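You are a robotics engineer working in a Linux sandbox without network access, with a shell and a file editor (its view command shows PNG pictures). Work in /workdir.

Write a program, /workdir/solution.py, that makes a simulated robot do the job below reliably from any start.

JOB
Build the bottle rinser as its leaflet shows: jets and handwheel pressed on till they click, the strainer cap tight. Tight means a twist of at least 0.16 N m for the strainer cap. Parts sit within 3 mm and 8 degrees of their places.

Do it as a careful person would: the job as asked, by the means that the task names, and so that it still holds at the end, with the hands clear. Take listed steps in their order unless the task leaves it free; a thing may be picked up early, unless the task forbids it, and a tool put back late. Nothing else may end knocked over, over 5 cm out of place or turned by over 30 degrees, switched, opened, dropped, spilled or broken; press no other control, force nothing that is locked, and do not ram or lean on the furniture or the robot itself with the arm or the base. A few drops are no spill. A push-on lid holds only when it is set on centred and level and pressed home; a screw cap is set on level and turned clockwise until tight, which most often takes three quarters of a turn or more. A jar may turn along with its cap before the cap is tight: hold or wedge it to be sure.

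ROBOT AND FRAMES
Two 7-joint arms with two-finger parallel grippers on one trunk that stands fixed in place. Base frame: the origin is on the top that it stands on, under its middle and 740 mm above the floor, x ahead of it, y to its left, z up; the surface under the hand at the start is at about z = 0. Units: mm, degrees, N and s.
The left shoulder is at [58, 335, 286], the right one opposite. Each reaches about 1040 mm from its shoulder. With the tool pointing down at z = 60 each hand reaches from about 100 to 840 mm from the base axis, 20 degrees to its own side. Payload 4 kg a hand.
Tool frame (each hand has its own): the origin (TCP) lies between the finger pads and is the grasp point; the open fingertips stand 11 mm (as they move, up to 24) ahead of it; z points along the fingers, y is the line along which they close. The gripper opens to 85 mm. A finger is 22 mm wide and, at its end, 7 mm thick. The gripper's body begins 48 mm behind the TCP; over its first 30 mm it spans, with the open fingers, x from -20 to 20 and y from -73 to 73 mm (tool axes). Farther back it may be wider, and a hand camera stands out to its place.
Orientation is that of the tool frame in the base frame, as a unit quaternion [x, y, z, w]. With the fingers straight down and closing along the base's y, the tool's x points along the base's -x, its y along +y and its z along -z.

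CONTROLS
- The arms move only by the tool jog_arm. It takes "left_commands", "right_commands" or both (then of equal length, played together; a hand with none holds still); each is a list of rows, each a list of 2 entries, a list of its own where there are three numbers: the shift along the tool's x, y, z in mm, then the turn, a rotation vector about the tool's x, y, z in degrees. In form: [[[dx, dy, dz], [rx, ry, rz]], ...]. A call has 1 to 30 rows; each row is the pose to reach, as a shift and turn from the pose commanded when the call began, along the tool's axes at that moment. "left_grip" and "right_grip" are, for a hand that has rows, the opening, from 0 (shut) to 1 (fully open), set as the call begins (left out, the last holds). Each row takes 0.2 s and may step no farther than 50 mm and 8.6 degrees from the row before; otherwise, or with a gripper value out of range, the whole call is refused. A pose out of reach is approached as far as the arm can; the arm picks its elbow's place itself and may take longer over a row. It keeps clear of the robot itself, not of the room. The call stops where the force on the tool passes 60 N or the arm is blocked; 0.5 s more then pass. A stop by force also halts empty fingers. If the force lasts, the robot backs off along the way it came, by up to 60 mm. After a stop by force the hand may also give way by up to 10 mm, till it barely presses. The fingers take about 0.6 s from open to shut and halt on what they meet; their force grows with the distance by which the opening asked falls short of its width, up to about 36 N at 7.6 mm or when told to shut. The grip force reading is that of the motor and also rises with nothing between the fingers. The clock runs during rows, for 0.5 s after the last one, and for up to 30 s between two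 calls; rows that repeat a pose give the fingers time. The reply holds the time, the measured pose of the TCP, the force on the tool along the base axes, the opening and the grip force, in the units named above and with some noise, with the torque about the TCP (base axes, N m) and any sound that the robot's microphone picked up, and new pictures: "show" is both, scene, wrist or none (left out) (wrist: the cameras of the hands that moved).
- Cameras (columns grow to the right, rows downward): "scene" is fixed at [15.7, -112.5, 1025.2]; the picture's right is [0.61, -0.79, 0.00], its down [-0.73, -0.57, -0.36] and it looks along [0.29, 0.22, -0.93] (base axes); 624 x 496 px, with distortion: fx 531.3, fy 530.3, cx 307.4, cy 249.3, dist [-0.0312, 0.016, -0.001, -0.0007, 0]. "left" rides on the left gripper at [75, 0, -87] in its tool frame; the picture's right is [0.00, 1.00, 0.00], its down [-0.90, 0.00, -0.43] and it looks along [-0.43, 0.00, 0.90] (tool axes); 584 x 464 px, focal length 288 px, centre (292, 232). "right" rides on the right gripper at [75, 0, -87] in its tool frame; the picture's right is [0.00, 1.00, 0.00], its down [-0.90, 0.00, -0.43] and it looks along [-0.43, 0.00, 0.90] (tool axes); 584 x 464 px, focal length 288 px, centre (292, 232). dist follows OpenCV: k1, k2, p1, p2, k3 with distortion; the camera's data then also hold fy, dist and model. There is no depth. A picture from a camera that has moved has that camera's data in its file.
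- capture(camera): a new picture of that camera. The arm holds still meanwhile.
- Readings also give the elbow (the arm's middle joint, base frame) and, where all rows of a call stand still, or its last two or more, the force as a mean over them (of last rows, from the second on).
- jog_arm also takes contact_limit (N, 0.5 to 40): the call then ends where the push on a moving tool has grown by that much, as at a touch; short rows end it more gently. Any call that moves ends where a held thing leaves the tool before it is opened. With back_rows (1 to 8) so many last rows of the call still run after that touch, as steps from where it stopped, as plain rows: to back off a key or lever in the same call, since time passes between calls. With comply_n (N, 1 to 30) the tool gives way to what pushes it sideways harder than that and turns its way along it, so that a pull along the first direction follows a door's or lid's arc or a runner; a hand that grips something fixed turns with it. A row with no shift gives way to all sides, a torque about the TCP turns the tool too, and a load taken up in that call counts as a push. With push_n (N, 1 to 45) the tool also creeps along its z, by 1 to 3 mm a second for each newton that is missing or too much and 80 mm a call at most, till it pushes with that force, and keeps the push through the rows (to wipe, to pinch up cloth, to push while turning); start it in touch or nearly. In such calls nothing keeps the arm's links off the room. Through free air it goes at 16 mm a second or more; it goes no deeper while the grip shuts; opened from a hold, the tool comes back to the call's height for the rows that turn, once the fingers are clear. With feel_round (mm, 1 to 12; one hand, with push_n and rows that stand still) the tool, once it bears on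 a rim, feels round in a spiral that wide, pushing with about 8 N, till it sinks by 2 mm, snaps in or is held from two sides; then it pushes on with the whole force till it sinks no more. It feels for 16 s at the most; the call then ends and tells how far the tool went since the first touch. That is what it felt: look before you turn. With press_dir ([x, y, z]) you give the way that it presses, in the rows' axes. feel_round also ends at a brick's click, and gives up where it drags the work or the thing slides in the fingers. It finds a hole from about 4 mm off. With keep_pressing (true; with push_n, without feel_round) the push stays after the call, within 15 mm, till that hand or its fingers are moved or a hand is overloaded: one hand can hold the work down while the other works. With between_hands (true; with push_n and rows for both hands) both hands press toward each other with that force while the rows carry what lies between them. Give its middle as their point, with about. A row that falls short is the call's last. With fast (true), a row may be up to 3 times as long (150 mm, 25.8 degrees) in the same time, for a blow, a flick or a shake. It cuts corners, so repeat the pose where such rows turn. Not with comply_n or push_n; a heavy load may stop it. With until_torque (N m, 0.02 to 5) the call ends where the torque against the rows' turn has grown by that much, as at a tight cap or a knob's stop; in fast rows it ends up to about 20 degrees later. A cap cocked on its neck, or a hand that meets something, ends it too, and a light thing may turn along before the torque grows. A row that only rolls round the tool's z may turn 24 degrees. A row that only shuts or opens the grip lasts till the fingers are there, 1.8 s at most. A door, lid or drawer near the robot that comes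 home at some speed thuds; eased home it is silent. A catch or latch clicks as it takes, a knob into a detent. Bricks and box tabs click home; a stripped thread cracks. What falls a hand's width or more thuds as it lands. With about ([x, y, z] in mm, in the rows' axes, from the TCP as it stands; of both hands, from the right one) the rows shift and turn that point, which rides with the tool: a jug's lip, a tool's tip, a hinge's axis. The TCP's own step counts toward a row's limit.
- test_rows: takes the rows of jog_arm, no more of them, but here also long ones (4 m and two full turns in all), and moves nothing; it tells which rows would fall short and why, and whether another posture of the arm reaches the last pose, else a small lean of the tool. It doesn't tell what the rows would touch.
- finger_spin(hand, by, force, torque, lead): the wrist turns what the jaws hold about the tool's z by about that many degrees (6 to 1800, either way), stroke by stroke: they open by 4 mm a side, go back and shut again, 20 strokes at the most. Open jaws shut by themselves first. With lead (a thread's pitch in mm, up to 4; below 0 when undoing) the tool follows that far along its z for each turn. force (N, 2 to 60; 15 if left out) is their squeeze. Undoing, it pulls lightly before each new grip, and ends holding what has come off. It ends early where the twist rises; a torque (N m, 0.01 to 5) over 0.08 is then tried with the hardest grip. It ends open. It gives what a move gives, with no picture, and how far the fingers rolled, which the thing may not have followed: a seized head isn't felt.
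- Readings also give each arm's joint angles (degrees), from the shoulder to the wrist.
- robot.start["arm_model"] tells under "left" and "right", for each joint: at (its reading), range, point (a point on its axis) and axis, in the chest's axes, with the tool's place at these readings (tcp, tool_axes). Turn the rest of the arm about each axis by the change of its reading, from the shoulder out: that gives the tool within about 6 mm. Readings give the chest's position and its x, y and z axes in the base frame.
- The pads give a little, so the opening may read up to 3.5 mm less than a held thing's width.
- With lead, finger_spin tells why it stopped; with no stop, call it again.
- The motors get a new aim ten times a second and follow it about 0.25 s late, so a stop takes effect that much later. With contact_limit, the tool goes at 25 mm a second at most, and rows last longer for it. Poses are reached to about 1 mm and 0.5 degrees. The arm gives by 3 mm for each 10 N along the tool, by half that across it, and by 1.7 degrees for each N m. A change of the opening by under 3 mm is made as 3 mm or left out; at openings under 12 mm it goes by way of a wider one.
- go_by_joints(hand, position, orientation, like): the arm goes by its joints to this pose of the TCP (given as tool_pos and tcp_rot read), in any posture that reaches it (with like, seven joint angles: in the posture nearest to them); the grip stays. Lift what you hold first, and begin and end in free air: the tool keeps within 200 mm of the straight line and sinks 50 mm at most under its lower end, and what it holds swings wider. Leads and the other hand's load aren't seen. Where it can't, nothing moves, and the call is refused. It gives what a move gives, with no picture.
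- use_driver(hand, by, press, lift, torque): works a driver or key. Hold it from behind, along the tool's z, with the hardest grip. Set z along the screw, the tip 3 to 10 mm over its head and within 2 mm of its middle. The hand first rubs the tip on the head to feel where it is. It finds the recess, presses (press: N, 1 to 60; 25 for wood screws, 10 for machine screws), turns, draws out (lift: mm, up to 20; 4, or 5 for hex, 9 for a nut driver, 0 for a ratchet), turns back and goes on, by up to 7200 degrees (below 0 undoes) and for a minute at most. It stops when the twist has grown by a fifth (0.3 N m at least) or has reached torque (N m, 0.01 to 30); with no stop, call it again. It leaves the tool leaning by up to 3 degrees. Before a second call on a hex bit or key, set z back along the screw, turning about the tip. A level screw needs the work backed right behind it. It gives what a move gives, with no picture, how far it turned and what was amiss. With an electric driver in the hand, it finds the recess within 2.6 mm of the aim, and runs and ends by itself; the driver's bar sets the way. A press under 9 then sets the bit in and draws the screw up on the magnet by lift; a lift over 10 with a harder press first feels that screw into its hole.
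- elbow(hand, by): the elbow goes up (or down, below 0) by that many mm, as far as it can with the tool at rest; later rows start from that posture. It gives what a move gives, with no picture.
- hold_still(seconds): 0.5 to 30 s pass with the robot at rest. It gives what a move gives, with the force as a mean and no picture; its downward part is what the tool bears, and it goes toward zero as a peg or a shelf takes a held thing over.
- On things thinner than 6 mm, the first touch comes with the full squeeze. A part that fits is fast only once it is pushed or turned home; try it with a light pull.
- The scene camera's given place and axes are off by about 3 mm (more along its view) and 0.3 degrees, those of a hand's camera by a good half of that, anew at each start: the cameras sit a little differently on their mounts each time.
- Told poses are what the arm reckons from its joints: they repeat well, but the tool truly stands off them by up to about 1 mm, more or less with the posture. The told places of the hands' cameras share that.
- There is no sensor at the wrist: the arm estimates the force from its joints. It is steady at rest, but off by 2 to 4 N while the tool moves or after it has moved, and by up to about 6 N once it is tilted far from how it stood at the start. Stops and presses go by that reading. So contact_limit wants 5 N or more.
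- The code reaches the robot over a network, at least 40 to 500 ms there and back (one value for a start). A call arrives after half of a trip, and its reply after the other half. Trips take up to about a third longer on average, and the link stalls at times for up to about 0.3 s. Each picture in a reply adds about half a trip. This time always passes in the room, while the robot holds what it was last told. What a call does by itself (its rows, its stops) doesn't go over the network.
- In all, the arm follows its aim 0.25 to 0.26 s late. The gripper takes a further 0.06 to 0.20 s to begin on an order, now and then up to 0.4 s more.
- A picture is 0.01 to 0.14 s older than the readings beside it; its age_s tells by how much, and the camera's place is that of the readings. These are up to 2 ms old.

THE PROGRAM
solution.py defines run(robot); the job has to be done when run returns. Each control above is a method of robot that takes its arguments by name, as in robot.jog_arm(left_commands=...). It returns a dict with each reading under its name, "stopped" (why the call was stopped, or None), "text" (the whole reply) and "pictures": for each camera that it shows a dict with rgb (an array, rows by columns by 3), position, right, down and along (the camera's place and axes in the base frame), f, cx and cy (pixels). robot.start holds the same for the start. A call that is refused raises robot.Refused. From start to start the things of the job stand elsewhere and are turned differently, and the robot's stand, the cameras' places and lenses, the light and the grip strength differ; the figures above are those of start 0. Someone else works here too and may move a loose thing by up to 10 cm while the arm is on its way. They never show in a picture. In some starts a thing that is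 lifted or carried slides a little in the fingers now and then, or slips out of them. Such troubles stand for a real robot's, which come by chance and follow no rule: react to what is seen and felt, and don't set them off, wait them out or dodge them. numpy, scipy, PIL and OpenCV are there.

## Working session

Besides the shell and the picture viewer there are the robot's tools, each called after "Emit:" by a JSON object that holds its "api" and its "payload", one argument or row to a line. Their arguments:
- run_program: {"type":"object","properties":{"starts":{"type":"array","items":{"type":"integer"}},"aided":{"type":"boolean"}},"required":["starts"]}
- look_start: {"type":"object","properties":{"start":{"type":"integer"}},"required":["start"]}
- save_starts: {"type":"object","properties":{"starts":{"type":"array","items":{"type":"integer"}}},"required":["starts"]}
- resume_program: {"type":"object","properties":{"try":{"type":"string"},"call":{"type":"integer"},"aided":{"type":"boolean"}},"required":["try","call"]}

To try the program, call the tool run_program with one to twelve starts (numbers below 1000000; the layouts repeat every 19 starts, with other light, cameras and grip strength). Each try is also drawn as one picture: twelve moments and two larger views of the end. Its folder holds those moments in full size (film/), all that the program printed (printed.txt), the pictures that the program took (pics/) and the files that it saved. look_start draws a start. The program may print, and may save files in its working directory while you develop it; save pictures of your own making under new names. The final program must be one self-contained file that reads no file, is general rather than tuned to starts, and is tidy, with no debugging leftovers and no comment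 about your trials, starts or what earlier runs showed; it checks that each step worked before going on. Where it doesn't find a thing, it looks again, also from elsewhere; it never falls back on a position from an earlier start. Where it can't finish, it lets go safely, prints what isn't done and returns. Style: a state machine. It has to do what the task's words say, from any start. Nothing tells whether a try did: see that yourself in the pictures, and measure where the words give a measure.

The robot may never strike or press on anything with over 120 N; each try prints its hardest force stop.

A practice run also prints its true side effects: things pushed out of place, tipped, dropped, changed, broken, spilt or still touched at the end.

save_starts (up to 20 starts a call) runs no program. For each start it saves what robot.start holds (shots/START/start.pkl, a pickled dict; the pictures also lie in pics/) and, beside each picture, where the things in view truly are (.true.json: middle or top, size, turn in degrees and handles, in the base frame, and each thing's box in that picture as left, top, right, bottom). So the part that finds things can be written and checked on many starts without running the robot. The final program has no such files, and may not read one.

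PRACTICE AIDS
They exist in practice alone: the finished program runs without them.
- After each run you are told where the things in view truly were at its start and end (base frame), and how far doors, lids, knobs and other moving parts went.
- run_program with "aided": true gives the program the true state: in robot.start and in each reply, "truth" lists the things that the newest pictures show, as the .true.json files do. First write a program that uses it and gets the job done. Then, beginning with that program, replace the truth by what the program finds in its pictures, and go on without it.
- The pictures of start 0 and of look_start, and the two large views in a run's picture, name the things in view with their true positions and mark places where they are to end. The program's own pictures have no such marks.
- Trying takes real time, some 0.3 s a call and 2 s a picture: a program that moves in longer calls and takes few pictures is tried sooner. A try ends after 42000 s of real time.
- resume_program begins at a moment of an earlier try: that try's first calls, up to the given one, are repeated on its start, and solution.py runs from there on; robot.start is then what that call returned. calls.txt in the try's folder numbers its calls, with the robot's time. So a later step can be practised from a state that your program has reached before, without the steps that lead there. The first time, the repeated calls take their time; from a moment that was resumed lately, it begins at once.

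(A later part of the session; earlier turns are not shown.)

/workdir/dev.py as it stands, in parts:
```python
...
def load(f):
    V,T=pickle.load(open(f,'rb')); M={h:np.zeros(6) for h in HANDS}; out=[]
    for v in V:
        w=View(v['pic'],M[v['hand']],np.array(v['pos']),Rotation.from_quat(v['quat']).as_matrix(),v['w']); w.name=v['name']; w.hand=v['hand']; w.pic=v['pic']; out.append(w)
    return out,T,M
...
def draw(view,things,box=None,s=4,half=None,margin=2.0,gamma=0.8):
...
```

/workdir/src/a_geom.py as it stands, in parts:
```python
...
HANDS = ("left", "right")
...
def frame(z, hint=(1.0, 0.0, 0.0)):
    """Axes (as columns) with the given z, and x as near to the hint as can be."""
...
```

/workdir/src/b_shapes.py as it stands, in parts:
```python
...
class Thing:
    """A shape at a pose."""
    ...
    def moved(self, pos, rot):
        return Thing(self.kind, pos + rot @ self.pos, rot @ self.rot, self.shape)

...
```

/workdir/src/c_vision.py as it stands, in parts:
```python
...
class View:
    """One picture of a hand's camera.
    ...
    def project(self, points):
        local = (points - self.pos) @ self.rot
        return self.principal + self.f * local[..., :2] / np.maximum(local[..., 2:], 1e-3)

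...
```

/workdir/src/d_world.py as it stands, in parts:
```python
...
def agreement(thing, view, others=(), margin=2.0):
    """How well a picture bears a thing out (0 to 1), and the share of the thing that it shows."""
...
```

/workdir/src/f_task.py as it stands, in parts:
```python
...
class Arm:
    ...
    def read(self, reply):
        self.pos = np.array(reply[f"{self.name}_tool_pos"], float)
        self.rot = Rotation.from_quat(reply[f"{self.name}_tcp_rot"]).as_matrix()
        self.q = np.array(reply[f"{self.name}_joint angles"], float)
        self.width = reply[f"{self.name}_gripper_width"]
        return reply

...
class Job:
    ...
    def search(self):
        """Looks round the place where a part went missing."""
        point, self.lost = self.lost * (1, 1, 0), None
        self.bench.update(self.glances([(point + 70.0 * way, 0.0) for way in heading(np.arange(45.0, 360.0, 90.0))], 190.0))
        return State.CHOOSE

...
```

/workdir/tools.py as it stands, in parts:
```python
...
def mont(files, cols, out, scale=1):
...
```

```bash
cd /workdir; ls runs/011_start0; grep -v "^ *[0-9]* *[0-9.]*       go_" runs/011_start0/log.txt | cut -c1-230 | sed -n 1,135p
```

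```text
calls.pkl
calls.txt
film
film.png
log.txt
pics
printed.txt
solution.py
   0    0.0 SURVEY left None None
   2   12.4       jog l {'left_grip': 1.0} [492.1, 232.0, 316.8] F [0.1, 0.0, -0.1] w 85.2 
  16   45.6       jog r {'right_grip': 1.0} [329.9, -429.5, 300.1] F [0.3, 2.2, 0.6] w 85.2 
  39  105.6    calibrated 5 [-1.6 -1.2  0.4] [0.15, 0.12, -0.1] [327.5  -0.4  37.5]
  51  148.9    calibrated 5 [ 0.7 -2.2 -0.6] [-0.17, 0.04, -0.03] [329.   -1.7  37.8]
  51  148.9    update {'seal': 1} 35.2s ('jet', [445, -182, 58], 0.74) ('jet', [395, -312, 22], 0.63) ('jet', [342, -308, 22], 0.61) ('jet', [518, 28, 10], 0.48) ('seal', [253, 340, 16], 0.94) ('seal', [358, -162, 16], 0.93) ('sea
  51  148.9 CHOOSE left None None
  52  184.3 INSPECT right strainer [ 45. -88.]
  56  190.4    update {'seal': 1} 0.3s
  56  190.4 PICK right strainer [ 45. -88.]
  56  190.4    part [ 299.1 -308.    29.2] 0.74 err [ 0.1 -0.   0.2] tilt 0/0 setbacks 0 | grasp ('1.1', True, 35.6, 'lean 9', '[ 4.2  0.  47.3]') 2.7s
  57  195.1       jog r {'right_grip': 0.42} [272.3, -254.8, 115.9] F [-0.8, 2.0, 0.4] w 35.6 
  60  203.9       jog r {'contact_limit': 9} [303.5, -309.0, 66.6] F [0.0, 0.9, 1.1] w 35.6 
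  61  205.3       jog r {'contact_limit': 7} [302.5, -309.3, 59.2] F [-0.3, 0.4, 1.6] w 35.6 
  62  206.5       jog r {'right_grip': 0.16} [303.2, -309.2, 60.2] F [-0.6, 1.5, 4.4] w 17.6 
  63  207.7       jog r {'contact_limit': 20} [302.5, -309.1, 71.8] F [-0.6, 2.4, 1.4] w 17.6 
  64  209.3       jog r  [303.1, -309.5, 104.0] F [-1.4, 1.0, -0.5] w 17.6 
  65  209.3    held [ 4.1 -0.3 48.1] pitch -9.5 d [ 0.2 -0.3  0. ] 0.3 score 0.89 err [ 0.4  0.1 -0.1] tilt 0/0 0.2s
  65  209.3 CARRY right strainer [ 45. -88.]
  66  212.3 INSERT right strainer [ 45. -88.]
  67  212.3    held [ 4.3 -0.3 47.8] pitch -9.3 d [ 0.1  0.  -0.3] 0.3 score 0.67 err [0.7 0.7 0. ] tilt 0/0 0.2s
  67  212.3    base True [327.4  -0.   37.6] yaw -0.04 score 0.67
  68  214.3       jog r {'contact_limit': 9} [375.9, -91.4, 119.9] F [-1.0, -0.4, 1.2] w 17.6 
  69  214.3    held [ 4.3 -0.3 47.4] pitch -10.1 d [ 0.  -0.  -0.4] 0.9 score 0.72 err [ 0.8 -0.1  0.4] tilt 1/0 0.2s
  70  215.8       jog r {'contact_limit': 7} [376.1, -90.2, 111.2] F [-1.4, 2.5, 2.4] w 17.6 
  71  219.0       jog r {'contact_limit': 6} [375.6, -90.3, 92.5] F [-0.5, 2.3, 1.3] w 17.6 
  72  219.0    held [ 5.  -0.1 47.4] pitch -10.5 d [0.7 0.3 0. ] 0.5 score 0.47 err [ 0.6 -0.3  0.9] tilt 1/0 0.1s
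  73  220.2       jog r {'right_grip': 0.31} [375.9, -90.5, 92.4] F [-2.1, 1.7, 1.0] w 26.8 
  74  221.6       jog r  [375.1, -90.3, 120.3] F [-1.1, 2.4, 0.4] w 26.8 
  74  221.6 EXAMINE right strainer [ 45. -88.]
  78  226.3    base True [327.5  -0.2  37.2] yaw 0.01 score 0.73
  78  226.3    seated [ 0.8  0.9 -0.8] tilt 1.9 score 0.85 err [1.  0.3 1.3] tilt 2/0 0.1s
  78  226.3 CHOOSE right strainer [ 45. -88.]
  78  226.3 INSPECT right cap [ 45. -88.]
  82  232.2    update {'seal': 1} 3.3s
  82  232.2 PICK right cap [ 45. -88.]
  82  232.2    part [ 398.5 -230.9   26.1] 0.84 err [0.5 0.1 0.1] tilt 0/0 setbacks 0 | grasp ('2.3', True, 52.6, 'lean 0', '[-0.   0.  33.9]') 0.8s
  83  237.7       jog r {'right_grip': 0.62} [360.9, -255.5, 121.0] F [-1.7, 1.6, 1.0] w 52.8 
  86  243.4       jog r {'contact_limit': 9} [398.9, -230.5, 53.4] F [-1.8, -1.4, 1.2] w 52.8 
  87  244.8       jog r {'contact_limit': 7} [398.5, -230.8, 46.1] F [-3.0, 1.0, 1.3] w 52.8 
  88  246.5       jog r {'right_grip': 0.33} [398.5, -230.8, 46.0] F [-2.9, 0.9, 1.6] w 34.8 
  89  247.9       jog r {'contact_limit': 20} [398.8, -230.6, 58.3] F [-3.6, 1.3, -0.3] w 34.8 
  90  249.5       jog r  [397.8, -230.7, 91.0] F [-0.8, 2.6, -1.7] w 34.8 
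  91  249.5    held [-0.4 -0.2 33.3] pitch 0.8 d [-0.1 -0.2 -0.6] 0.8 score 0.72 err [0.5 0.5 0.7] tilt 1/0 0.2s
  91  249.5 CARRY right cap [ 45. -88.]
  93  255.9 INSERT right cap [ 45. -88.]
  94  255.9    held [-0.4 -0.4 33.3] pitch 0.8 d [-0.1 -0.1  0. ] 0.1 score 0.72 err [ 0.  -0.1  0.9] tilt 0/1 0.2s
  94  255.9    base True [327.4   0.2  37.2] yaw -0.06 score 0.64
  95  257.2       jog r {'contact_limit': 9} [372.2, -88.5, 119.9] F [-2.5, 2.4, 1.3] w 34.8 
  96  257.2    held [-0.6 -0.2 33.5] pitch 0.8 d [-0.2  0.2  0.1] 0.1 score 0.66 err [ 0.2 -0.2  0.4] tilt 0/1 0.1s
  97  258.7       jog r {'contact_limit': 7} [372.5, -88.2, 111.9] F [-0.3, 1.4, -1.5] w 34.8 
  98  262.4       jog r {'contact_limit': 6} [372.4, -88.4, 90.0] F [-2.1, 2.3, 2.7] w 34.8 ['stopped in row 16 (right hand): the force on the tool changed by as much as was asked; the commanded pose now ']
  99  279.6       jog r {'push_n': 9, 'feel_round': 3} [372.2, -88.4, 89.1] F [-1.4, 5.7, 11.1] w 34.8 ['the right tool went since the first touch: [-0.2, -0.3, -0.9]']
 100  279.6    held [-0.5 -0.  32.1] pitch 0.9 d [ 0.1  0.2 -1.3] 0.5 score 0.69 err [ 0.2 -0.3  1. ] tilt 0/0 0.1s
 101  281.3       jog r {'right_grip': 0.52} [372.2, -88.4, 89.0] F [-1.8, 0.9, 1.9] w 43.6 
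 102  282.9       jog r  [370.5, -91.6, 116.9] F [-1.2, 1.7, -1.4] w 43.6 
 102  282.9 EXAMINE right cap [ 45. -88.]
 106  287.3    base True [327.3  -0.8  37.6] yaw -0.03 score 0.71
 106  287.3    seated [0.  0.3 8.2] tilt 0.5 score 0.85 err [ 0.2 -0.4  1.6] tilt 0/0 0.1s
 106  287.3 SECURE right cap [ 45. -88.]
 107  289.1       jog r {'right_grip': 0.55} [353.9, -30.7, 157.3] F [-3.2, 1.1, -0.3] w 46.4 
 109  293.1    base True [327.    0.1  37.1] yaw -0.06 score 0.73
 110  294.9       jog r {'contact_limit': 9} [371.5, -88.4, 106.6] F [0.8, 1.9, 0.8] w 46.4 
 111  296.5       jog r {'contact_limit': 7} [372.1, -88.0, 92.0] F [0.0, 1.9, 2.2] w 46.4 
 112  360.3       fin r {'by': 900, 'force': 15, 'torque': 0.26, 'lead': 2.5} [371.9, -88.3, 87.2] F [-2.4, 1.2, 0.3] w 51.1 ['fingers rolled: 900.0', 'strokes: 6']
 113  387.0       fin r {'by': 900, 'force': 15, 'torque': 0.26, 'lead': 2.5} [372.2, -88.3, 86.2] F [-1.6, 1.9, 0.1] w 51.1 ['fingers rolled: 144.0', 'strokes: 3', 'stopped: the twist at the wrist rose to the torque asked for']
 114  388.2       jog r  [372.3, -88.5, 106.1] F [-2.7, 2.6, -1.3] w 51.1 
 114  388.2 EXAMINE right cap [ 45. -88.]
 119  393.2    base True [327.3  -0.2  37.7] yaw -0.04 score 0.68
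 119  393.2    seated [0.5 0.9 1.7] tilt 2.1 score 0.85 err [0.4 0.2 1.1] tilt 2/0 0.2s
 119  393.2 CHOOSE right cap [ 45. -88.]
 119  393.2 INSPECT right handwheel [-43. -88.]
 123  398.2    update {'seal': 1} 0.1s
 123  398.2 PICK right handwheel [-43. -88.]
 123  398.2    part [ 236.8 -159.6   22.9] 0.73 err [ 0.8  0.4 -0.1] tilt 0/0 setbacks 0 | grasp ('1.0', True, 53.6, 'lean 10', '[-2.8  0.  32.5]') 1.8s
 124  401.1       jog r {'right_grip': 0.63} [224.4, -101.4, 109.7] F [-1.5, -0.8, 1.0] w 54.5 
 127  405.0       jog r {'contact_limit': 9} [238.4, -158.1, 52.2] F [-0.9, 1.4, 1.5] w 54.5 
 128  406.5       jog r {'contact_limit': 7} [238.0, -158.0, 44.1] F [0.2, 3.4, 1.7] w 54.5 
 129  407.5       jog r {'right_grip': 0.33} [239.0, -157.4, 45.2] F [0.5, 2.4, 4.0] w 36.0 
 130  408.9       jog r {'contact_limit': 20} [238.4, -157.5, 56.7] F [-1.3, 2.2, -0.6] w 36.0 
 131  410.3       jog r  [238.8, -157.7, 88.8] F [-0.6, 1.2, -1.1] w 36.0 
 132  410.3    held [-11.6  -0.   32.7] pitch 38.8 d [-9.4 -0.  -0.6] 28.8 score 0.69 err [ 4.2  2.7 -2.8] tilt 29/0 0.2s
 132  410.3 CARRY right handwheel [-43. -88.]
 134  415.4 INSERT right handwheel [-43. -88.]
 135  415.4    held [-12.5  -0.2  32.5] pitch 42.3 d [-0.9 -0.1 -0.2] 3.5 score 0.72 err [-2.2  1.8 -5.3] tilt 3/29 0.1s
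 135  415.4    base True [327.9   0.1  36.6] yaw -0.17 score 0.75
 136  417.5       jog r {'contact_limit': 9} [274.7, -80.4, 100.2] F [-2.7, 1.0, 0.2] w 36.0 
 137  417.5    held [-12.4  -0.3  32.1] pitch 43.2 d [ 0.2 -0.1 -0.4] 1.0 score 0.78 err [-2.2  2.1 -4.9] tilt 1/32 0.1s
 138  418.9       jog r {'contact_limit': 7} [274.2, -80.7, 91.7] F [-2.2, 1.4, -0.8] w 36.0 
 139  420.6       jog r {'contact_limit': 6} [274.0, -79.5, 88.7] F [-3.2, 1.1, 0.7] w 36.0 ['stopped in row 5 (right hand): the force on the tool changed by as much as was asked; the commanded pose now l']
 140  428.9       jog r {'push_n': 18, 'feel_round': 3} [268.5, -76.0, 80.6] F [-2.1, 0.8, 2.2] w 36.0 ['the right tool went since the first touch: [-5.4, 3.7, -8.1]', 'stopped in row 8 (right hand): it sank and bears again, or is
 141  431.1       jog r {'push_n': 28} [268.1, -75.7, 80.1] F [-5.3, 1.8, 27.3] w 36.0 
 142  433.3       jog r {'push_n': 36} [267.8, -75.3, 75.6] F [-5.7, 2.4, 30.3] w 35.6 
 143  433.3    held [-10.2  -0.2  28.7] pitch 43.5 d [ 2.2  0.1 -3.4] 0.3 score 0.76 err [-1.6  2.2 -4.8] tilt 2/32 0.1s
 144  435.1       jog r  [268.9, -76.2, 101.6] F [-2.8, 1.9, -0.7] w 35.6 
 145  435.1    held [-9.8 -0.3 28.2] pitch 43.8 d [ 0.4 -0.1 -0.5] 0.3 score 0.80 err [-1.8  1.5 -4.4] tilt 1/31 0.1s
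 145  435.1    base True [328.3   0.   36.7] yaw -0.05 score 0.77
 146  436.4       jog r {'contact_limit': 9} [275.4, -80.5, 94.3] F [-3.4, 0.1, 0.0] w 35.6 
 147  436.4    held [-9.2 -0.3 28.2] pitch 43.8 d [0.6 0.  0. ] 0.1 score 0.79 err [-2.2  1.9 -4.4] tilt 0/31 0.1s
 148  438.0       jog r {'contact_limit': 7} [274.8, -80.6, 87.1] F [-2.6, 1.7, 1.0] w 35.6 
 149  439.6       jog r {'contact_limit': 6} [274.6, -80.1, 84.0] F [-2.6, 1.1, 1.5] w 35.6 ['stopped in row 5 (right hand): the force on the tool changed by as much as was asked; the commanded pose now l']
 150  448.0       jog r {'push_n': 18, 'feel_round': 3} [269.5, -76.6, 76.3] F [-2.6, 1.1, 1.0] w 35.6 ['the right tool went since the first touch: [-5.1, 3.5, -7.9]', 'stopped in row 8 (right hand): it sank and bears again, or is
 151  450.2       jog r {'push_n': 28} [269.2, -76.3, 75.9] F [-5.9, 1.5, 27.5] w 35.6 
 152  452.4       jog r {'push_n': 36} [269.0, -75.9, 71.5] F [-6.1, 1.3, 32.2] w 35.6 
 153  452.4    held [-7.8 -0.3 25.3] pitch 43.7 d [ 1.4 -0.1 -2.9] 0.2 score 0.75 err [-2.   2.  -4.8] tilt 2/30 0.1s
 154  454.2       jog r  [269.6, -77.3, 95.7] F [-2.4, 1.8, -0.8] w 35.6 
 155  454.2    held [-7.1 -0.2 24.7] pitch 43.9 d [ 0.7  0.1 -0.6] 0.2 score 0.82 err [-1.6  1.6 -3.9] tilt 1/29 0.1s
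 155  454.2    base True [328.   -0.1  37.2] yaw -0.19 score 0.77
 156  455.5       jog r {'contact_limit': 9} [275.7, -80.9, 91.4] F [-3.7, 1.9, 0.0] w 35.6 
 157  455.5    held [-7.2 -0.3 24.2] pitch 44.0 d [-0.1 -0.1 -0.4] 0.1 score 0.82 err [-1.8  2.2 -4. ] tilt 0/28 0.1s
 158  456.9       jog r {'contact_limit': 7} [275.2, -80.5, 82.2] F [-3.5, 1.3, 0.4] w 35.6 
 159  458.7       jog r {'contact_limit': 6} [274.6, -80.9, 79.3] F [-1.5, 2.6, 0.0] w 35.6 ['stopped in row 6 (right hand): the force on the tool changed by as much as was asked; the commanded pose now l']
 160  467.3       jog r {'push_n': 18, 'feel_round': 3} [269.7, -76.3, 71.6] F [-3.2, 2.1, 0.2] w 35.2 ['the right tool went since the first touch: [-4.7, 4.4, -7.9]', 'stopped in row 8 (right hand): it sank and bears again, or is
 161  469.5       jog r {'push_n': 28} [269.3, -76.0, 70.5] F [-5.0, 2.7, 27.0] w 35.2 
 162  471.7       jog r {'push_n': 36} [269.6, -76.0, 62.3] F [-6.1, -1.2, 31.7] w 35.2 
 163  471.7    held [-6.  -0.4 22.5] pitch 44.0 d [ 1.1 -0.1 -1.7] 0.2 score 0.69 err [ -1.9   2.2 -10.6] tilt 2/30 0.1s
 164  473.6       jog r  [270.2, -76.6, 86.6] F [-3.8, 0.7, -0.9] w 35.2 
 164  473.6 SET_DOWN right handwheel [-43. -88.]
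 166  476.1    held [-5.7 -0.3 23. ] pitch 44.2 d [0.3 0.1 0.5] 0.3 score 0.81 err [  0.9   2.6 -11.3] tilt 0/28 0.1s
 167  478.3       jog r {'contact_limit': 8} [288.8, -214.9, 48.2] F [-2.4, 1.0, 3.1] w 35.2 
 168  480.1       jog r {'contact_limit': 6} [289.2, -215.0, 36.7] F [-1.0, 1.8, 3.0] w 35.2 
 169  481.1       jog r {'right_grip': 0.52} [289.2, -215.1, 36.7] F [-1.0, 1.9, 3.2] w 44.8 
 170  482.9       jog r  [289.1, -214.7, 81.2] F [-1.8, 2.0, -0.4] w 44.8 
 170  482.9 CHOOSE right handwheel [-43. -88.]
 170  482.9 INSPECT right handwheel [-43. -88.]
 174  486.6    update {'seal': 1} 0.3s
 174  486.6 CHOOSE right handwheel [-43. -88.]
 174  486.6 INSPECT right handwheel [-43. -88.]
 178  489.7    update {'seal': 1} 0.2s
 178  489.7 PICK right handwheel [-43. -88.]
 178  489.7    part [ 290.2 -240.6   23. ] 0.74 err [ 1.2 -0.6 -0. ] tilt 0/0 setbacks 0 | grasp ('0.9', True, 53.6, 'lean 9', '[-2.8  0.  32.5]') 1.5s
 179  492.6       jog r {'right_grip': 0.63} [249.9, -195.8, 109.3] F [-0.1, 1.7, 1.2] w 53.6 
 182  496.6       jog r {'contact_limit': 9} [291.8, -238.3, 51.9] F [-1.7, 1.3, 0.0] w 53.6 
 183  498.0       jog r {'contact_limit': 7} [291.4, -238.6, 45.5] F [-1.2, 1.9, 2.6] w 53.6 
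 184  499.2       jog r {'right_grip': 0.33} [291.7, -238.4, 44.8] F [-0.1, 2.1, 2.9] w 35.6 
```

View /workdir/runs/011_start0/film.png

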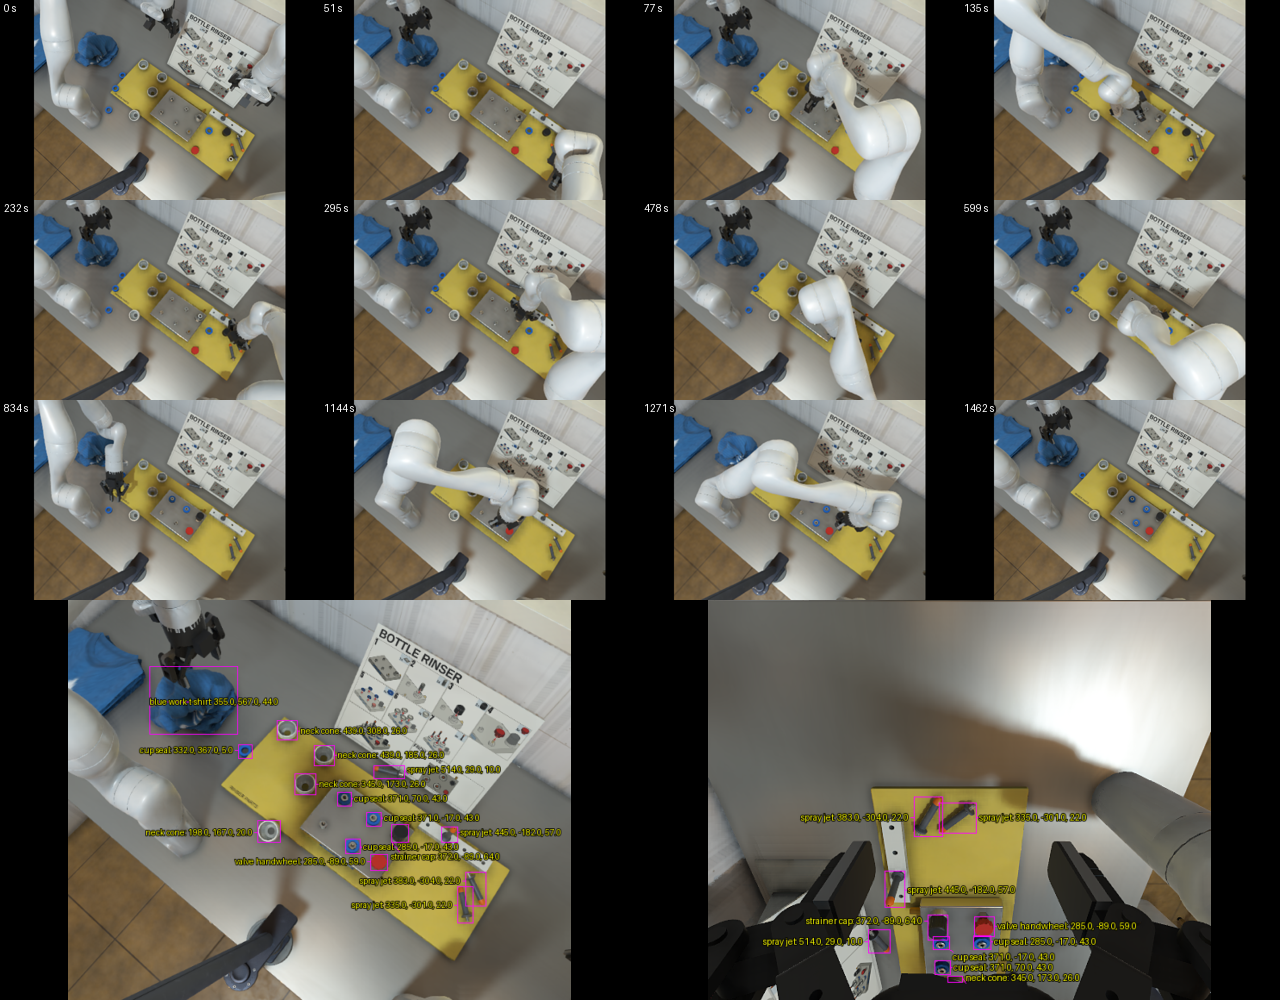

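```bash
cd /workdir && cat > lg <<'E'
#!/bin/bash
# lg RUN from to : compact log
awk -v a=${2:-0} -v b=${3:-99999} '$1>=a && $1<=b' /workdir/runs/$1*/log.txt | grep -v "^ *[0-9]* *[0-9.]*       go_ [lr]  \[.*w [0-9.]* $" | sed -e "s/'contact_limit': /cl/; s/'[a-z]*_grip': /grip/; s/ (\(left\|right\) hand)//; s/the force on the tool changed by.*/touch/; s/the [a-z]* tool went since the first touch/went/; s/it sank and bears.*/sank/; s/   */ /g; s/^ //" | cut -c1-${W:-190}
E
chmod +x lg; ./lg 011 184 420 | grep -v "jog . {cl[79]}\|jog . {grip\|jog . \[" 
```

```text
185 500.4 jog r {cl20} [291.5, -238.6, 56.9] F [-0.1, 2.3, 1.5] w 35.6 
187 502.0 held [-7.3 -0.2 33.9] pitch 21.4 d [-4.4 -0.2 1.1] 11.4 score 0.67 err [ 1.3 1.6 -2.5] tilt 11/0 0.1s
187 502.0 CARRY right handwheel [-43. -88.]
188 505.0 INSERT right handwheel [-43. -88.]
189 505.0 held [-9.7 -0.2 34. ] pitch 28.3 d [-2.4 -0. 0.1] 6.9 score 0.61 err [-2.1 1.4 -3.6] tilt 7/11 0.1s
189 505.0 base True [327.8 0.2 36.8] yaw -0.07 score 0.77
191 506.9 held [-11.9 -0.2 32.6] pitch 36.8 d [-2.1 0. -1.4] 8.5 score 0.72 err [-1.5 1.5 -4. ] tilt 9/18 0.1s
193 510.2 jog r {cl6} [275.9, -82.2, 90.3] F [-3.9, 2.0, -0.3] w 35.6 ['stopped in row 5: touch
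194 519.4 jog r {'push_n': 18, 'feel_round': 3} [272.0, -80.6, 82.8] F [-3.5, -0.5, 0.2] w 35.6 ['went: [-3.7, 1.8, -7.3]', 'stopped in row 8: sank
195 521.6 jog r {'push_n': 28} [271.7, -80.6, 82.4] F [-5.4, 0.7, 26.4] w 35.6 
196 523.7 jog r {'push_n': 36} [271.8, -80.7, 78.3] F [-5.4, 0.7, 33.8] w 35.2 
197 523.7 held [-11.2 -0.5 26.7] pitch 44.7 d [ 0.6 -0.3 -6. ] 7.9 score 0.76 err [-2.2 1.3 -3.6] tilt 6/20 0.1s
199 525.6 held [-11.3 -0.6 26.4] pitch 44.4 d [-0.1 -0.1 -0.2] 0.4 score 0.72 err [-2.1 2.4 -3.8] tilt 7/19 0.1s
199 525.6 base True [328.1 0.5 36.5] yaw -0.03 score 0.74
201 526.9 held [-10.8 -0.4 26.1] pitch 44.4 d [ 0.5 0.3 -0.4] 0.4 score 0.83 err [-1.9 1.6 -3.6] tilt 0/26 0.1s
203 529.6 jog r {cl6} [276.0, -82.5, 83.8] F [-1.7, 2.2, 0.4] w 35.2 ['stopped in row 3: touch
204 539.5 jog r {'push_n': 18, 'feel_round': 3} [271.1, -80.2, 76.3] F [-4.3, 0.6, 0.5] w 35.2 ['went: [-4.9, 2.3, -7.3]', 'stopped in row 8: sank
205 541.7 jog r {'push_n': 28} [270.7, -80.0, 75.9] F [-6.9, 0.3, 28.7] w 35.2 
206 543.9 jog r {'push_n': 36} [270.6, -80.1, 73.0] F [-6.3, 0.5, 32.7] w 35.2 
207 543.9 held [-10.4 -0.4 24.7] pitch 44.8 d [ 0.4 -0. -1.4] 0.4 score 0.65 err [-1.2 1.2 -5.6] tilt 2/23 0.1s
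209 545.7 held [-9.7 -0.5 24.1] pitch 44.8 d [ 0.8 -0.1 -0.5] 0.0 score 0.72 err [-2.2 1.7 -4.2] tilt 0/22 0.2s
209 545.7 base True [328. 0. 37.4] yaw -0.16 score 0.74
211 547.1 held [-9. -0.6 23.4] pitch 44.8 d [ 0.7 -0.1 -0.7] 0.1 score 0.73 err [-1.4 1.8 -4. ] tilt 0/22 0.1s
213 550.6 jog r {cl6} [275.9, -82.7, 80.3] F [-3.3, 1.9, -2.3] w 35.2 ['stopped in row 6: touch
214 559.2 jog r {'push_n': 18, 'feel_round': 3} [272.0, -81.0, 73.8] F [-3.6, 1.6, -0.6] w 35.2 ['went: [-3.8, 1.8, -6.2]', 'stopped in row 8: sank
215 561.4 jog r {'push_n': 28} [271.0, -80.2, 70.3] F [-6.1, 2.0, 24.1] w 35.2 
216 563.6 jog r {'push_n': 36} [271.7, -80.5, 63.7] F [-5.6, 2.2, 31.6] w 35.2 
217 563.6 held [-6.5 -0.6 19.4] pitch 44.9 d [ 2.5 0. -4.1] 0.3 score 0.71 err [-0.9 1.3 -8.2] tilt 3/24 0.1s
218 565.5 SET_DOWN right handwheel [-43. -88.]
220 568.0 held [-6. -0.3 18.5] pitch 45.2 d [ 0.5 0.2 -0.9] 0.5 score 0.86 err [-0. 2.8 -7.2] tilt 0/22 0.1s
221 570.4 jog r {cl8} [287.4, -216.9, 46.1] F [-1.5, 1.6, 3.0] w 35.2 
222 572.2 jog r {cl6} [287.9, -217.4, 36.2] F [-1.8, 0.3, 4.9] w 35.2 
224 575.0 CHOOSE right handwheel [-43. -88.]
224 575.0 INSPECT right handwheel [-43. -88.]
228 578.6 update {'seal': 1} 0.3s
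228 578.6 CHOOSE right handwheel [-43. -88.]
228 578.6 INSPECT right handwheel [-43. -88.]
232 581.7 update {'seal': 1} 0.3s
232 581.7 PICK right handwheel [-43. -88.]
232 581.7 part [ 291.5 -235.4 23. ] 0.73 err [ 0.5 0.6 -0. ] tilt 0/0 setbacks 0 | grasp ('0.9', True, 53.6, 'lean 10', '[-2.8 0. 32.5]') 1.6s
239 593.4 jog r {cl20} [294.1, -234.6, 56.5] F [0.2, 3.3, 2.8] w 35.6 
241 594.8 held [-4.2 -0.2 33. ] pitch 19.1 d [-1.9 -0.2 -0.1] 9.2 score 0.65 err [ 0.9 -0.2 -0.1] tilt 9/0 0.1s
241 594.8 CARRY right handwheel [-43. -88.]
243 599.3 INSERT right handwheel [-43. -88.]
244 599.3 held [-14.4 -0.2 31.9] pitch 44.4 d [-10.2 -0. -1. ] 25.4 score 0.69 err [-4.6 3.1 -4.1] tilt 25/9 0.1s
244 599.3 base True [327.7 -0.3 37.7] yaw -0.04 score 0.75
244 599.3 CARRY right handwheel [-43. -88.]
245 602.6 INSERT right handwheel [-43. -88.]
246 602.6 held [-12.8 -0.3 31.1] pitch 43.6 d [ 1.7 -0.1 -0.8] 0.8 score 0.79 err [-1. 2.3 -4. ] tilt 1/34 0.1s
246 602.6 base True [327.7 0. 37.4] yaw -0.04 score 0.77
248 604.7 held [-12.2 -0.3 30.4] pitch 43.6 d [ 0.6 -0. -0.7] 0.1 score 0.80 err [-1.5 2.1 -3.1] tilt 0/34 0.2s
250 607.8 jog r {cl6} [276.1, -78.2, 89.0] F [-1.8, 0.0, 1.5] w 35.6 ['stopped in row 5: touch
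251 625.0 jog r {'push_n': 18, 'feel_round': 3} [274.9, -80.4, 86.2] F [-1.7, 2.2, 7.6] w 35.2 ['went: [-1.3, -2.1, -2.7]']
252 627.2 jog r {'push_n': 28} [275.5, -81.3, 85.0] F [-1.9, 1.8, 26.6] w 35.2 
253 629.4 jog r {'push_n': 36} [278.0, -85.3, 78.6] F [0.2, -6.2, 31.4] w 35.6 
254 629.4 held [-6.7 -0.2 32.1] pitch 36.1 d [5.4 0.1 1.7] 7.4 score 0.88 err [ 2.7 -2.6 -6. ] tilt 9/13 0.1s
256 631.2 held [-6.9 -0.3 32.2] pitch 37.3 d [-0.2 -0.1 0.1] 1.2 score 0.83 err [ 2.8 -1.8 -6.7] tilt 6/15 0.1s
256 631.2 base True [328.5 0.1 37.1] yaw -0.41 score 0.74
258 632.5 held [-6.8 -0.2 32. ] pitch 37.5 d [ 0.2 0.1 -0.2] 0.3 score 0.76 err [ 1.6 -1.7 -6.7] tilt 0/21 0.1s
260 636.2 jog r {cl6} [275.5, -77.3, 83.9] F [-2.1, 1.8, 0.3] w 35.6 ['stopped in row 7: touch
261 646.5 jog r {'push_n': 18, 'feel_round': 3} [275.8, -67.2, 80.7] F [-6.6, 3.0, 5.2] w 35.2 ['went: [0.2, 10.2, -3.0]']
262 648.7 jog r {'push_n': 28} [275.6, -64.7, 70.3] F [-7.0, 6.3, 25.3] w 35.2 
263 650.9 jog r {'push_n': 36} [275.7, -64.2, 65.5] F [-6.3, 5.6, 31.7] w 35.2 
264 650.9 held [ 0.4 -0.4 29.6] pitch 23.1 d [ 7.2 -0.2 -2.5] 14.4 score 0.60 err [ 3.1 -2. -5.8] tilt 15/1 0.1s
266 652.9 held [ 1.1 -0.4 27. ] pitch 22.8 d [ 0.7 -0. -2.6] 0.4 score 0.70 err [ 1.9 -1.4 -3.9] tilt 15/1 0.1s
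266 652.9 base True [328.4 -0.1 37.3] yaw -0.39 score 0.75
266 652.9 CARRY right handwheel [-43. -88.]
267 655.3 INSERT right handwheel [-43. -88.]
268 655.3 held [ 1.8 -0.1 25.3] pitch 22.7 d [ 0.7 0.3 -1.7] 0.2 score 0.71 err [ 1.9 -1.1 -2. ] tilt 0/16 0.1s
268 655.3 base True [328. -0.1 37.2] yaw -0.04 score 0.74
270 657.4 held [ 1.8 -0.3 25.8] pitch 22.4 d [ 0. -0.2 0.5] 0.4 score 0.78 err [ 1.3 -0.4 -2.7] tilt 0/16 0.1s
272 660.5 jog r {cl6} [275.3, -82.7, 80.1] F [-1.2, 1.3, 1.9] w 35.2 ['stopped in row 5: touch
273 678.1 jog r {'push_n': 18, 'feel_round': 3} [276.2, -83.5, 69.3] F [-2.1, 2.4, -1.4] w 35.2 ['went: [1.0, -0.8, -10.7]', 'stopped in row 8: sank
274 680.3 jog r {'push_n': 28} [275.4, -83.0, 66.3] F [-5.8, 1.6, 27.7] w 35.2 ['heard: snap']
276 683.3 EXAMINE right handwheel [-43. -88.]
280 686.9 base True [327.9 -0.9 37.5] yaw 0.14 score 0.76
280 686.9 seated [-0.2 -1.4 0.5] tilt 6.1 score 0.74 err [ 0.4 -0.4 -0. ] tilt 6/0 0.1s
280 686.9 CHOOSE right handwheel [-43. -88.]
281 692.0 INSPECT left seal [ 43.1 -15.2]
285 699.8 update {'seal': 1} 0.5s
285 699.8 PICK left seal [ 43.1 -15.2]
285 699.8 part [252.1 339.7 16.5] 0.97 err [ 3.1 -0.3 -0.5] tilt 0/0 setbacks 0 | grasp ('3.1', True, 52.0, 'lean 20', '[-9. 0. 26.]') 3.3s
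292 712.8 jog l {cl20} [252.0, 340.2, 52.1] F [-0.3, 1.3, -0.9] w 32.8 
294 714.2 held [-8.3 0.2 25.7] pitch 25.6 d [ 0.5 0.2 -0.2] 5.8 score 0.95 err [1.1 0.7 0.2] tilt 6/0 0.2s
294 714.2 CARRY left seal [ 43.1 -15.2]
296 719.8 INSERT left seal [ 43.1 -15.2]
297 719.8 held [-8. 0.5 27.7] pitch 35.8 d [0.3 0.3 2. ] 10.2 score 0.88 err [ 1.7 -1.3 -1.8] tilt 10/6 0.2s
297 719.8 base True [328.6 -3. 38. ] yaw 0.05 score 0.70
297 719.8 CARRY left seal [ 43.1 -15.2]
299 734.3 INSERT left seal [ 43.1 -15.2]
300 734.3 held [-9.6 -0.4 27.8] pitch 33.0 d [-1.6 -1. 0.1] 2.8 score 0.88 err [ 0.7 -1.2 -2.4] tilt 3/16 0.2s
300 734.3 base True [328.1 -1.5 37.5] yaw 0.07 score 0.75
302 736.3 held [-9.1 -0.8 27.9] pitch 30.9 d [ 0.5 -0.4 0.1] 2.1 score 0.91 err [ 0.4 -0.7 -2. ] tilt 2/13 0.1s
304 739.4 jog l {cl6} [371.4, -10.0, 76.2] F [-0.9, -0.6, 0.3] w 32.8 
305 739.4 held [-9.8 -0.9 27.9] pitch 31.4 d [-0.7 -0.1 -0. ] 0.4 score 0.89 err [ 1.5 -0. -3.2] tilt 1/10 0.1s
307 741.8 EXAMINE left seal [ 43.1 -15.2]
311 746.5 base True [328.6 -1.8 37.9] yaw 0.15 score 0.76
311 746.5 seated [ 0.2 0.2 10.2] tilt 2.7 score 0.95 err [ 2. -0.5 -2.3] tilt 3/10 0.1s
311 746.5 SECURE left seal [ 43.1 -15.2]
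314 750.3 base True [328.8 -1.7 37.8] yaw 0.12 score 0.70
316 753.7 jog l {cl6} [371.9, -17.7, 81.6] F [-0.5, 1.7, 1.4] w 22.8 ['stopped in row 6: touch
317 755.9 jog l {'push_n': 32} [373.1, -18.9, 68.3] F [-6.1, 6.4, 32.2] w 23.6 
318 757.3 EXAMINE left seal [ 43.1 -15.2]
323 762.2 base True [328.4 -1.4 37.6] yaw 0.19 score 0.75
323 762.2 seated [ 0.5 -0.6 -0.7] tilt 1.8 score 0.97 err [ 0.9 0.1 -1.6] tilt 2/0 0.1s
323 762.2 CHOOSE left seal [ 43.1 -15.2]
324 772.8 INSPECT right seal [43.1 71. ]
328 778.1 update {'seal': 1} 0.1s
328 778.1 PICK right seal [43.1 71. ]
328 778.1 part [ 358.2 -162.4 16.3] 0.95 err [ 1.2 -0.4 -0.7] tilt 0/0 setbacks 0 | grasp ('1.3', True, 52.0, 'lean 0', '[ 0. 0. 25.5]') 0.4s
335 788.1 jog r {cl20} [357.7, -162.4, 49.5] F [-2.4, 2.8, 1.0] w 33.2 
337 789.8 held [-0.6 -0.2 25.4] pitch -0.5 d [-0.5 -0.2 0. ] 0.8 score 0.74 err [-0.3 0.3 -0.3] tilt 1/0 0.1s
337 789.8 CARRY right seal [43.1 71. ]
339 793.9 INSERT right seal [43.1 71. ]
340 793.9 held [-4. -0.1 29.6] pitch 22.6 d [-3.5 0.1 4.2] 23.1 score 0.78 err [-1.8 1.1 -4.9] tilt 23/1 0.1s
340 793.9 base True [328.3 -2.2 38.6] yaw 0.12 score 0.81
340 793.9 CARRY right seal [43.1 71. ]
341 796.9 INSERT right seal [43.1 71. ]
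342 796.9 held [-4.2 -0.4 29.6] pitch 23.5 d [-0.1 -0.4 -0. ] 0.9 score 0.75 err [ 0.3 0.6 -5.2] tilt 1/22 0.1s
342 796.9 base True [327.8 -1.9 37.1] yaw -0.07 score 0.80
344 799.0 held [-4.3 -0.3 29.6] pitch 22.8 d [-0.1 0.1 0. ] 0.7 score 0.74 err [ 0.8 -0.2 -5.2] tilt 1/24 0.2s
346 802.0 jog r {cl6} [364.0, 72.9, 76.3] F [-0.7, 3.5, 0.1] w 33.2 
347 802.0 held [-4.3 -0.2 29.1] pitch 15.1 d [ 0. 0.1 -0.5] 7.7 score 0.90 err [-0.8 1.3 -3.7] tilt 8/9 0.2s
349 804.8 EXAMINE right seal [43.1 71. ]
353 808.2 base True [327.6 -1.5 38.5] yaw -0.05 score 0.82
353 808.2 seated [-0.2 0.3 8.1] tilt 1.7 score 0.97 err [ 0.6 -0.3 -1.5] tilt 2/1 0.1s
353 808.2 SECURE right seal [43.1 71. ]
356 813.3 base True [327.6 -1.2 38.2] yaw -0.07 score 0.82
358 816.8 jog r {cl6} [370.8, 70.0, 81.1] F [-1.4, 0.2, 2.5] w 22.8 ['stopped in row 5: touch
359 819.0 jog r {'push_n': 32} [371.4, 71.3, 68.4] F [-8.1, -4.5, 30.3] w 24.0 
360 820.4 EXAMINE right seal [43.1 71. ]
365 825.2 base True [327.6 -1.4 38.4] yaw 0.09 score 0.80
365 825.2 seated [ 0.2 0.3 -1.4] tilt 1.5 score 0.90 err [ 0.9 -0.1 -1. ] tilt 2/0 0.1s
365 825.2 CHOOSE right seal [43.1 71. ]
366 830.2 INSPECT left seal [-43.1 -15.2]
370 836.3 update {'seal': 1} 0.1s
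370 836.3 PICK left seal [-43.1 -15.2]
370 836.3 part [144.5 293. 4.3] 0.81 err [ 2.5 0. -0.7] tilt 0/0 setbacks 0 | grasp ('5.1', True, 52.0, 'lean 39', '[-10.4 0. 26. ]') 1.4s
378 855.2 jog l {cl20} [152.5, 290.4, 38.8] F [0.1, 1.5, -1.0] w 32.8 
380 857.0 held [-10.5 0.7 25.9] pitch 46.1 d [ 0.2 0.7 -0.3] 6.4 score 0.91 err [ 2. -0.6 0.3] tilt 6/0 0.2s
380 857.0 CARRY left seal [-43.1 -15.2]
382 862.7 INSERT left seal [-43.1 -15.2]
383 862.7 held [-9.8 -0.2 25.8] pitch 47.9 d [ 0.7 -0.9 -0.1] 1.9 score 0.92 err [1.5 0.1 0.5] tilt 2/6 0.2s
383 862.7 base True [329.2 -0.7 38. ] yaw -0.27 score 0.69
385 864.9 held [-10.2 -0.4 25.8] pitch 48.2 d [-0.4 -0.2 -0. ] 0.4 score 0.92 err [0.9 0.2 0.9] tilt 0/8 0.1s
387 867.7 jog l {cl6} [293.7, -5.6, 72.6] F [-0.3, -0.1, 2.0] w 33.2 
388 867.7 held [-10.4 -0.4 25.8] pitch 47.2 d [-0.2 -0. 0. ] 1.0 score 0.89 err [ 1.5 0.4 -0.9] tilt 1/9 0.1s
390 870.2 EXAMINE left seal [-43.1 -15.2]
394 874.8 base True [329.1 -1.7 37.9] yaw 0.24 score 0.76
394 874.8 seated [ 0.4 0.4 10.5] tilt 4.6 score 0.95 err [ 1.7 -0.4 -0.3] tilt 5/9 0.1s
394 874.8 SECURE left seal [-43.1 -15.2]
397 879.6 base True [329. -2.1 38.8] yaw 0.27 score 0.79
399 883.1 jog l {cl6} [285.5, -18.2, 80.8] F [-1.5, 0.8, 0.8] w 23.2 ['stopped in row 6: touch
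400 885.3 jog l {'push_n': 32} [285.7, -18.7, 68.4] F [-4.1, 6.3, 32.4] w 23.6 
401 886.7 EXAMINE left seal [-43.1 -15.2]
406 892.0 base True [329.7 -1.8 38.1] yaw 0.26 score 0.82
406 892.0 seated [ 0.9 -0.1 -0.4] tilt 4.7 score 0.96 err [ 2.2 -0.2 -1. ] tilt 5/0 0.1s
406 892.0 CHOOSE left seal [-43.1 -15.2]
406 892.0 SURVEY left seal [-43.1 -15.2]
```

```bash
cd /workdir && cat >> dev.py <<'E'
class Run:
    """Recorded run: views by call number."""
    def __init__(s,name):
        s.dir=glob.glob(f'/workdir/runs/{name}*')[0] if not os.path.isdir(name) else name
        s.start,s.calls=pickle.load(open(s.dir+'/calls.pkl','rb'))
        s.mount={h:np.zeros(6) for h in HANDS}
        hand=None
        for l in open(s.dir+'/log.txt'):
            m=re.search(r'^ *(\d+).*calibrated \d+ \[(.*?)\] \[(.*?)\]',l)
            if m:
                h=s.calls[int(m[1])-1][1]['camera']
                s.mount[h][:]=np.r_[np.array(m[2].replace(',',' ').split(),float),np.radians(np.array(m[3].split(','),float))]
    def reading(s,n):
        for i in range(n-1,-1,-1):
            r=s.calls[i][2]
            if isinstance(r,dict) and 'left_tool_pos' in r: return r
        return s.start
    def truth(s,n): return s.calls[n-1][2].get('truth',[])
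    def view(s,n):
        name,k,r=s.calls[n-1]; assert name=='capture',name
        h=k['camera']; p=dict(r['pictures'][h]); p['rgb']=cv2.imread(f'{s.dir}/pics/{n:03d}_{h}.png')[:,:,::-1]
        q=s.reading(n)
        v=View(p,s.mount[h],np.array(q[h+'_tool_pos']),Rotation.from_quat(q[h+'_tcp_rot']).as_matrix(),q[h+'_gripper_width'])
        v.pic=p; v.hand=h; v.n=n
        return v
def heldthing(kind,pos,pitch): return Thing(kind,pos,frame(np.array([np.sin(np.radians(pitch)),0,-np.cos(np.radians(pitch))])))
E
cat > tmp/h1.py <<'E'
from dev import *
R=Run('011'); ims=[]
for n,k,a,b in ((132,'handwheel',((-2.2,0,33.3),10),((-11.6,0,32.7),38.8)),(244,'handwheel',((-2.3,0,33.1),10),((-14.4,0,31.9),44.4)),(340,'seal',((-0.3,0,25.4),0),((-4,0,29.6),22.6)),(297,'seal',((-8.8,0,25.9),20),((-8,0.5,27.7),35.8))):
    v=R.view(n)
    for p in (a,b):
        t=heldthing(k,*p).moved(v.tool_pos,v.tool_rot)
        c=v.project(heldthing(k,*a).moved(v.tool_pos,v.tool_rot).centre).astype(int)
        ims.append(draw(v,[t],box=(c[0]-60,c[1]-55,c[0]+60,c[1]+55),s=3,margin=1.0))
        print(n,p,agreement(t,v,margin=1.0))
mont(ims,4,'tmp/a.png')
E
python3 - < tmp/h1.py
```

```text
[ WARN:0@0.442] global loadsave.cpp:275 findDecoder imread_('/workdir/runs/011_start0/pics/132_right.png'): can't open/read file: check file path/integrity
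Traceback (most recent call last):
  File "<stdin>", line 4, in <module>
  File "/workdir/dev.py", line 68, in view
    h=k['camera']; p=dict(r['pictures'][h]); p['rgb']=cv2.imread(f'{s.dir}/pics/{n:03d}_{h}.png')[:,:,::-1]
                                                      ~~~~~~~~~~~~~~~~~~~~~~~~~~~~~~~~~~~~~~~~~~~^^^^^^^^^^
TypeError: 'NoneType' object is not subscriptable
```

View /workdir/tmp/a.png

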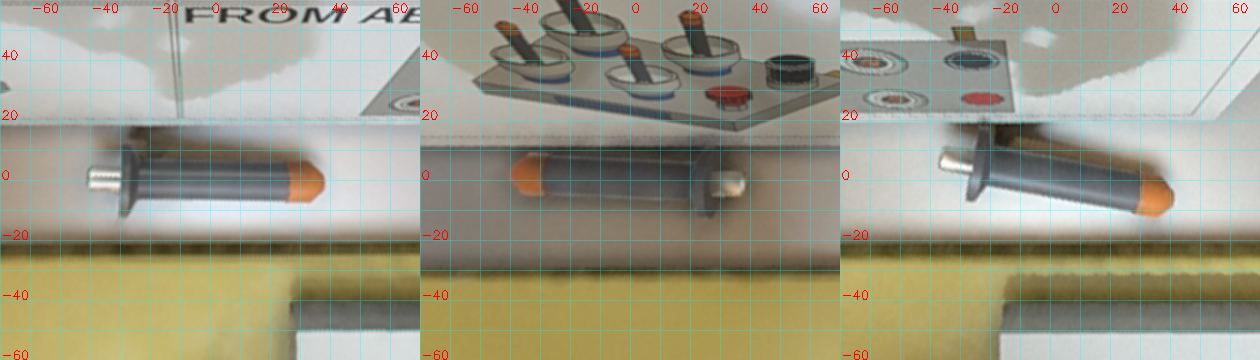

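```bash
cd /workdir && ls runs/011_start0/pics | grep png | tr '\n' ' ' | cut -c1-1500; ls runs/011_start0/pics | wc -l; du -sh runs/011_start0; head -8 runs/011_start0/calls.txt; grep -c capture runs/011_start0/calls.txt; tail -2 runs/011_start0/calls.txt
```

```text
000_left.png 000_right.png 000_scene.png 006_left.png 008_left.png 010_left.png 013_left.png 016_left.png 018_left.png 023_right.png 026_right.png 028_right.png 031_right.png 033_right.png 036_right.png 039_right.png 042_right.png 045_right.png 049_right.png 052_right.png 056_left.png 059_left.png 062_left.png 066_left.png 068_left.png 072_right.png 074_right.png 078_right.png 085_right.png 087_right.png 089_right.png 093_right.png 097_right.png 099_right.png 101_right.png 104_right.png 107_right.png 114_right.png 117_right.png 119_right.png 125_right.png 129_right.png 131_right.png 134_right.png 145_right.png 147_right.png 149_right.png 151_right.png 154_right.png 161_right.png 164_right.png 166_right.png 173_right.png 175_right.png 177_right.png 184_right.png 186_right.png 188_right.png 194_right.png 197_right.png 204_right.png 206_right.png 208_right.png 210_right.png 213_right.png 219_right.png 222_right.png 224_right.png 230_right.png 232_right.png 234_right.png 241_right.png 243_right.png 245_right.png 251_right.png 255_right.png 261_right.png 263_right.png 265_right.png 267_right.png 270_right.png 276_right.png 280_right.png 282_right.png 284_right.png 290_right.png 293_right.png 295_right.png 301_right.png 303_right.png 305_right.png 307_right.png 316_right.png 318_right.png 321_left.png 323_left.png 326_left.png 333_left.png 336_left.png 339_left.png 341_left.png 344_left.png 348_left.png 350_left.png 353_left.png 361_left.png 363_left.png 366_right.png 368_right.png
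526
101M	runs/011_start0
1 11.6 s go_by_joints
2 12.4 s jog_arm
3 25.4 s go_by_joints
4 25.4 s capture
5 28.0 s go_by_joints
6 28.1 s capture
7 30.4 s go_by_joints
8 30.4 s capture
260
744 1456.8 s jog_arm
745 1461.5 s go_by_joints
```

```bash
cd /workdir && python3 - <<'E'
p='dev.py'; s=open(p).read()
s=s.replace("""        hand=None
""","""        files=sorted([f for f in glob.glob(s.dir+'/pics/*.png') if not os.path.basename(f).startswith('000_')],key=lambda f:int(os.path.basename(f).split('_')[0]))
        s.files=dict(zip([i+1 for i,c in enumerate(s.calls) if c[0]=='capture'],files))
""")
s=s.replace("cv2.imread(f'{s.dir}/pics/{n:03d}_{h}.png')","cv2.imread(s.files[n])")
open(p,'w').write(s)
E
python3 - < tmp/h1.py
```

```text
132 ((-2.2, 0, 33.3), 10) (0.4733411922516781, np.float64(0.8767123287671232))
132 ((-11.6, 0, 32.7), 38.8) (0.6578990907469611, np.float64(0.8636363636363636))
244 ((-2.3, 0, 33.1), 10) (0.5097233007369382, np.float64(0.8767123287671232))
244 ((-14.4, 0, 31.9), 44.4) (0.7253095260166094, np.float64(0.8461538461538461))
340 ((-0.3, 0, 25.4), 0) (0.6837285246666098, np.float64(0.7585071350164658))
340 ((-4, 0, 29.6), 22.6) (0.7901651644800294, np.float64(0.8576512455516015))
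297 ((-8.8, 0, 25.9), 20) (0.15968305646451586, np.float64(0.8289623717217789))
297 ((-8, 0.5, 27.7), 35.8) (0.872194804069505, np.float64(0.8235294117647058))
```

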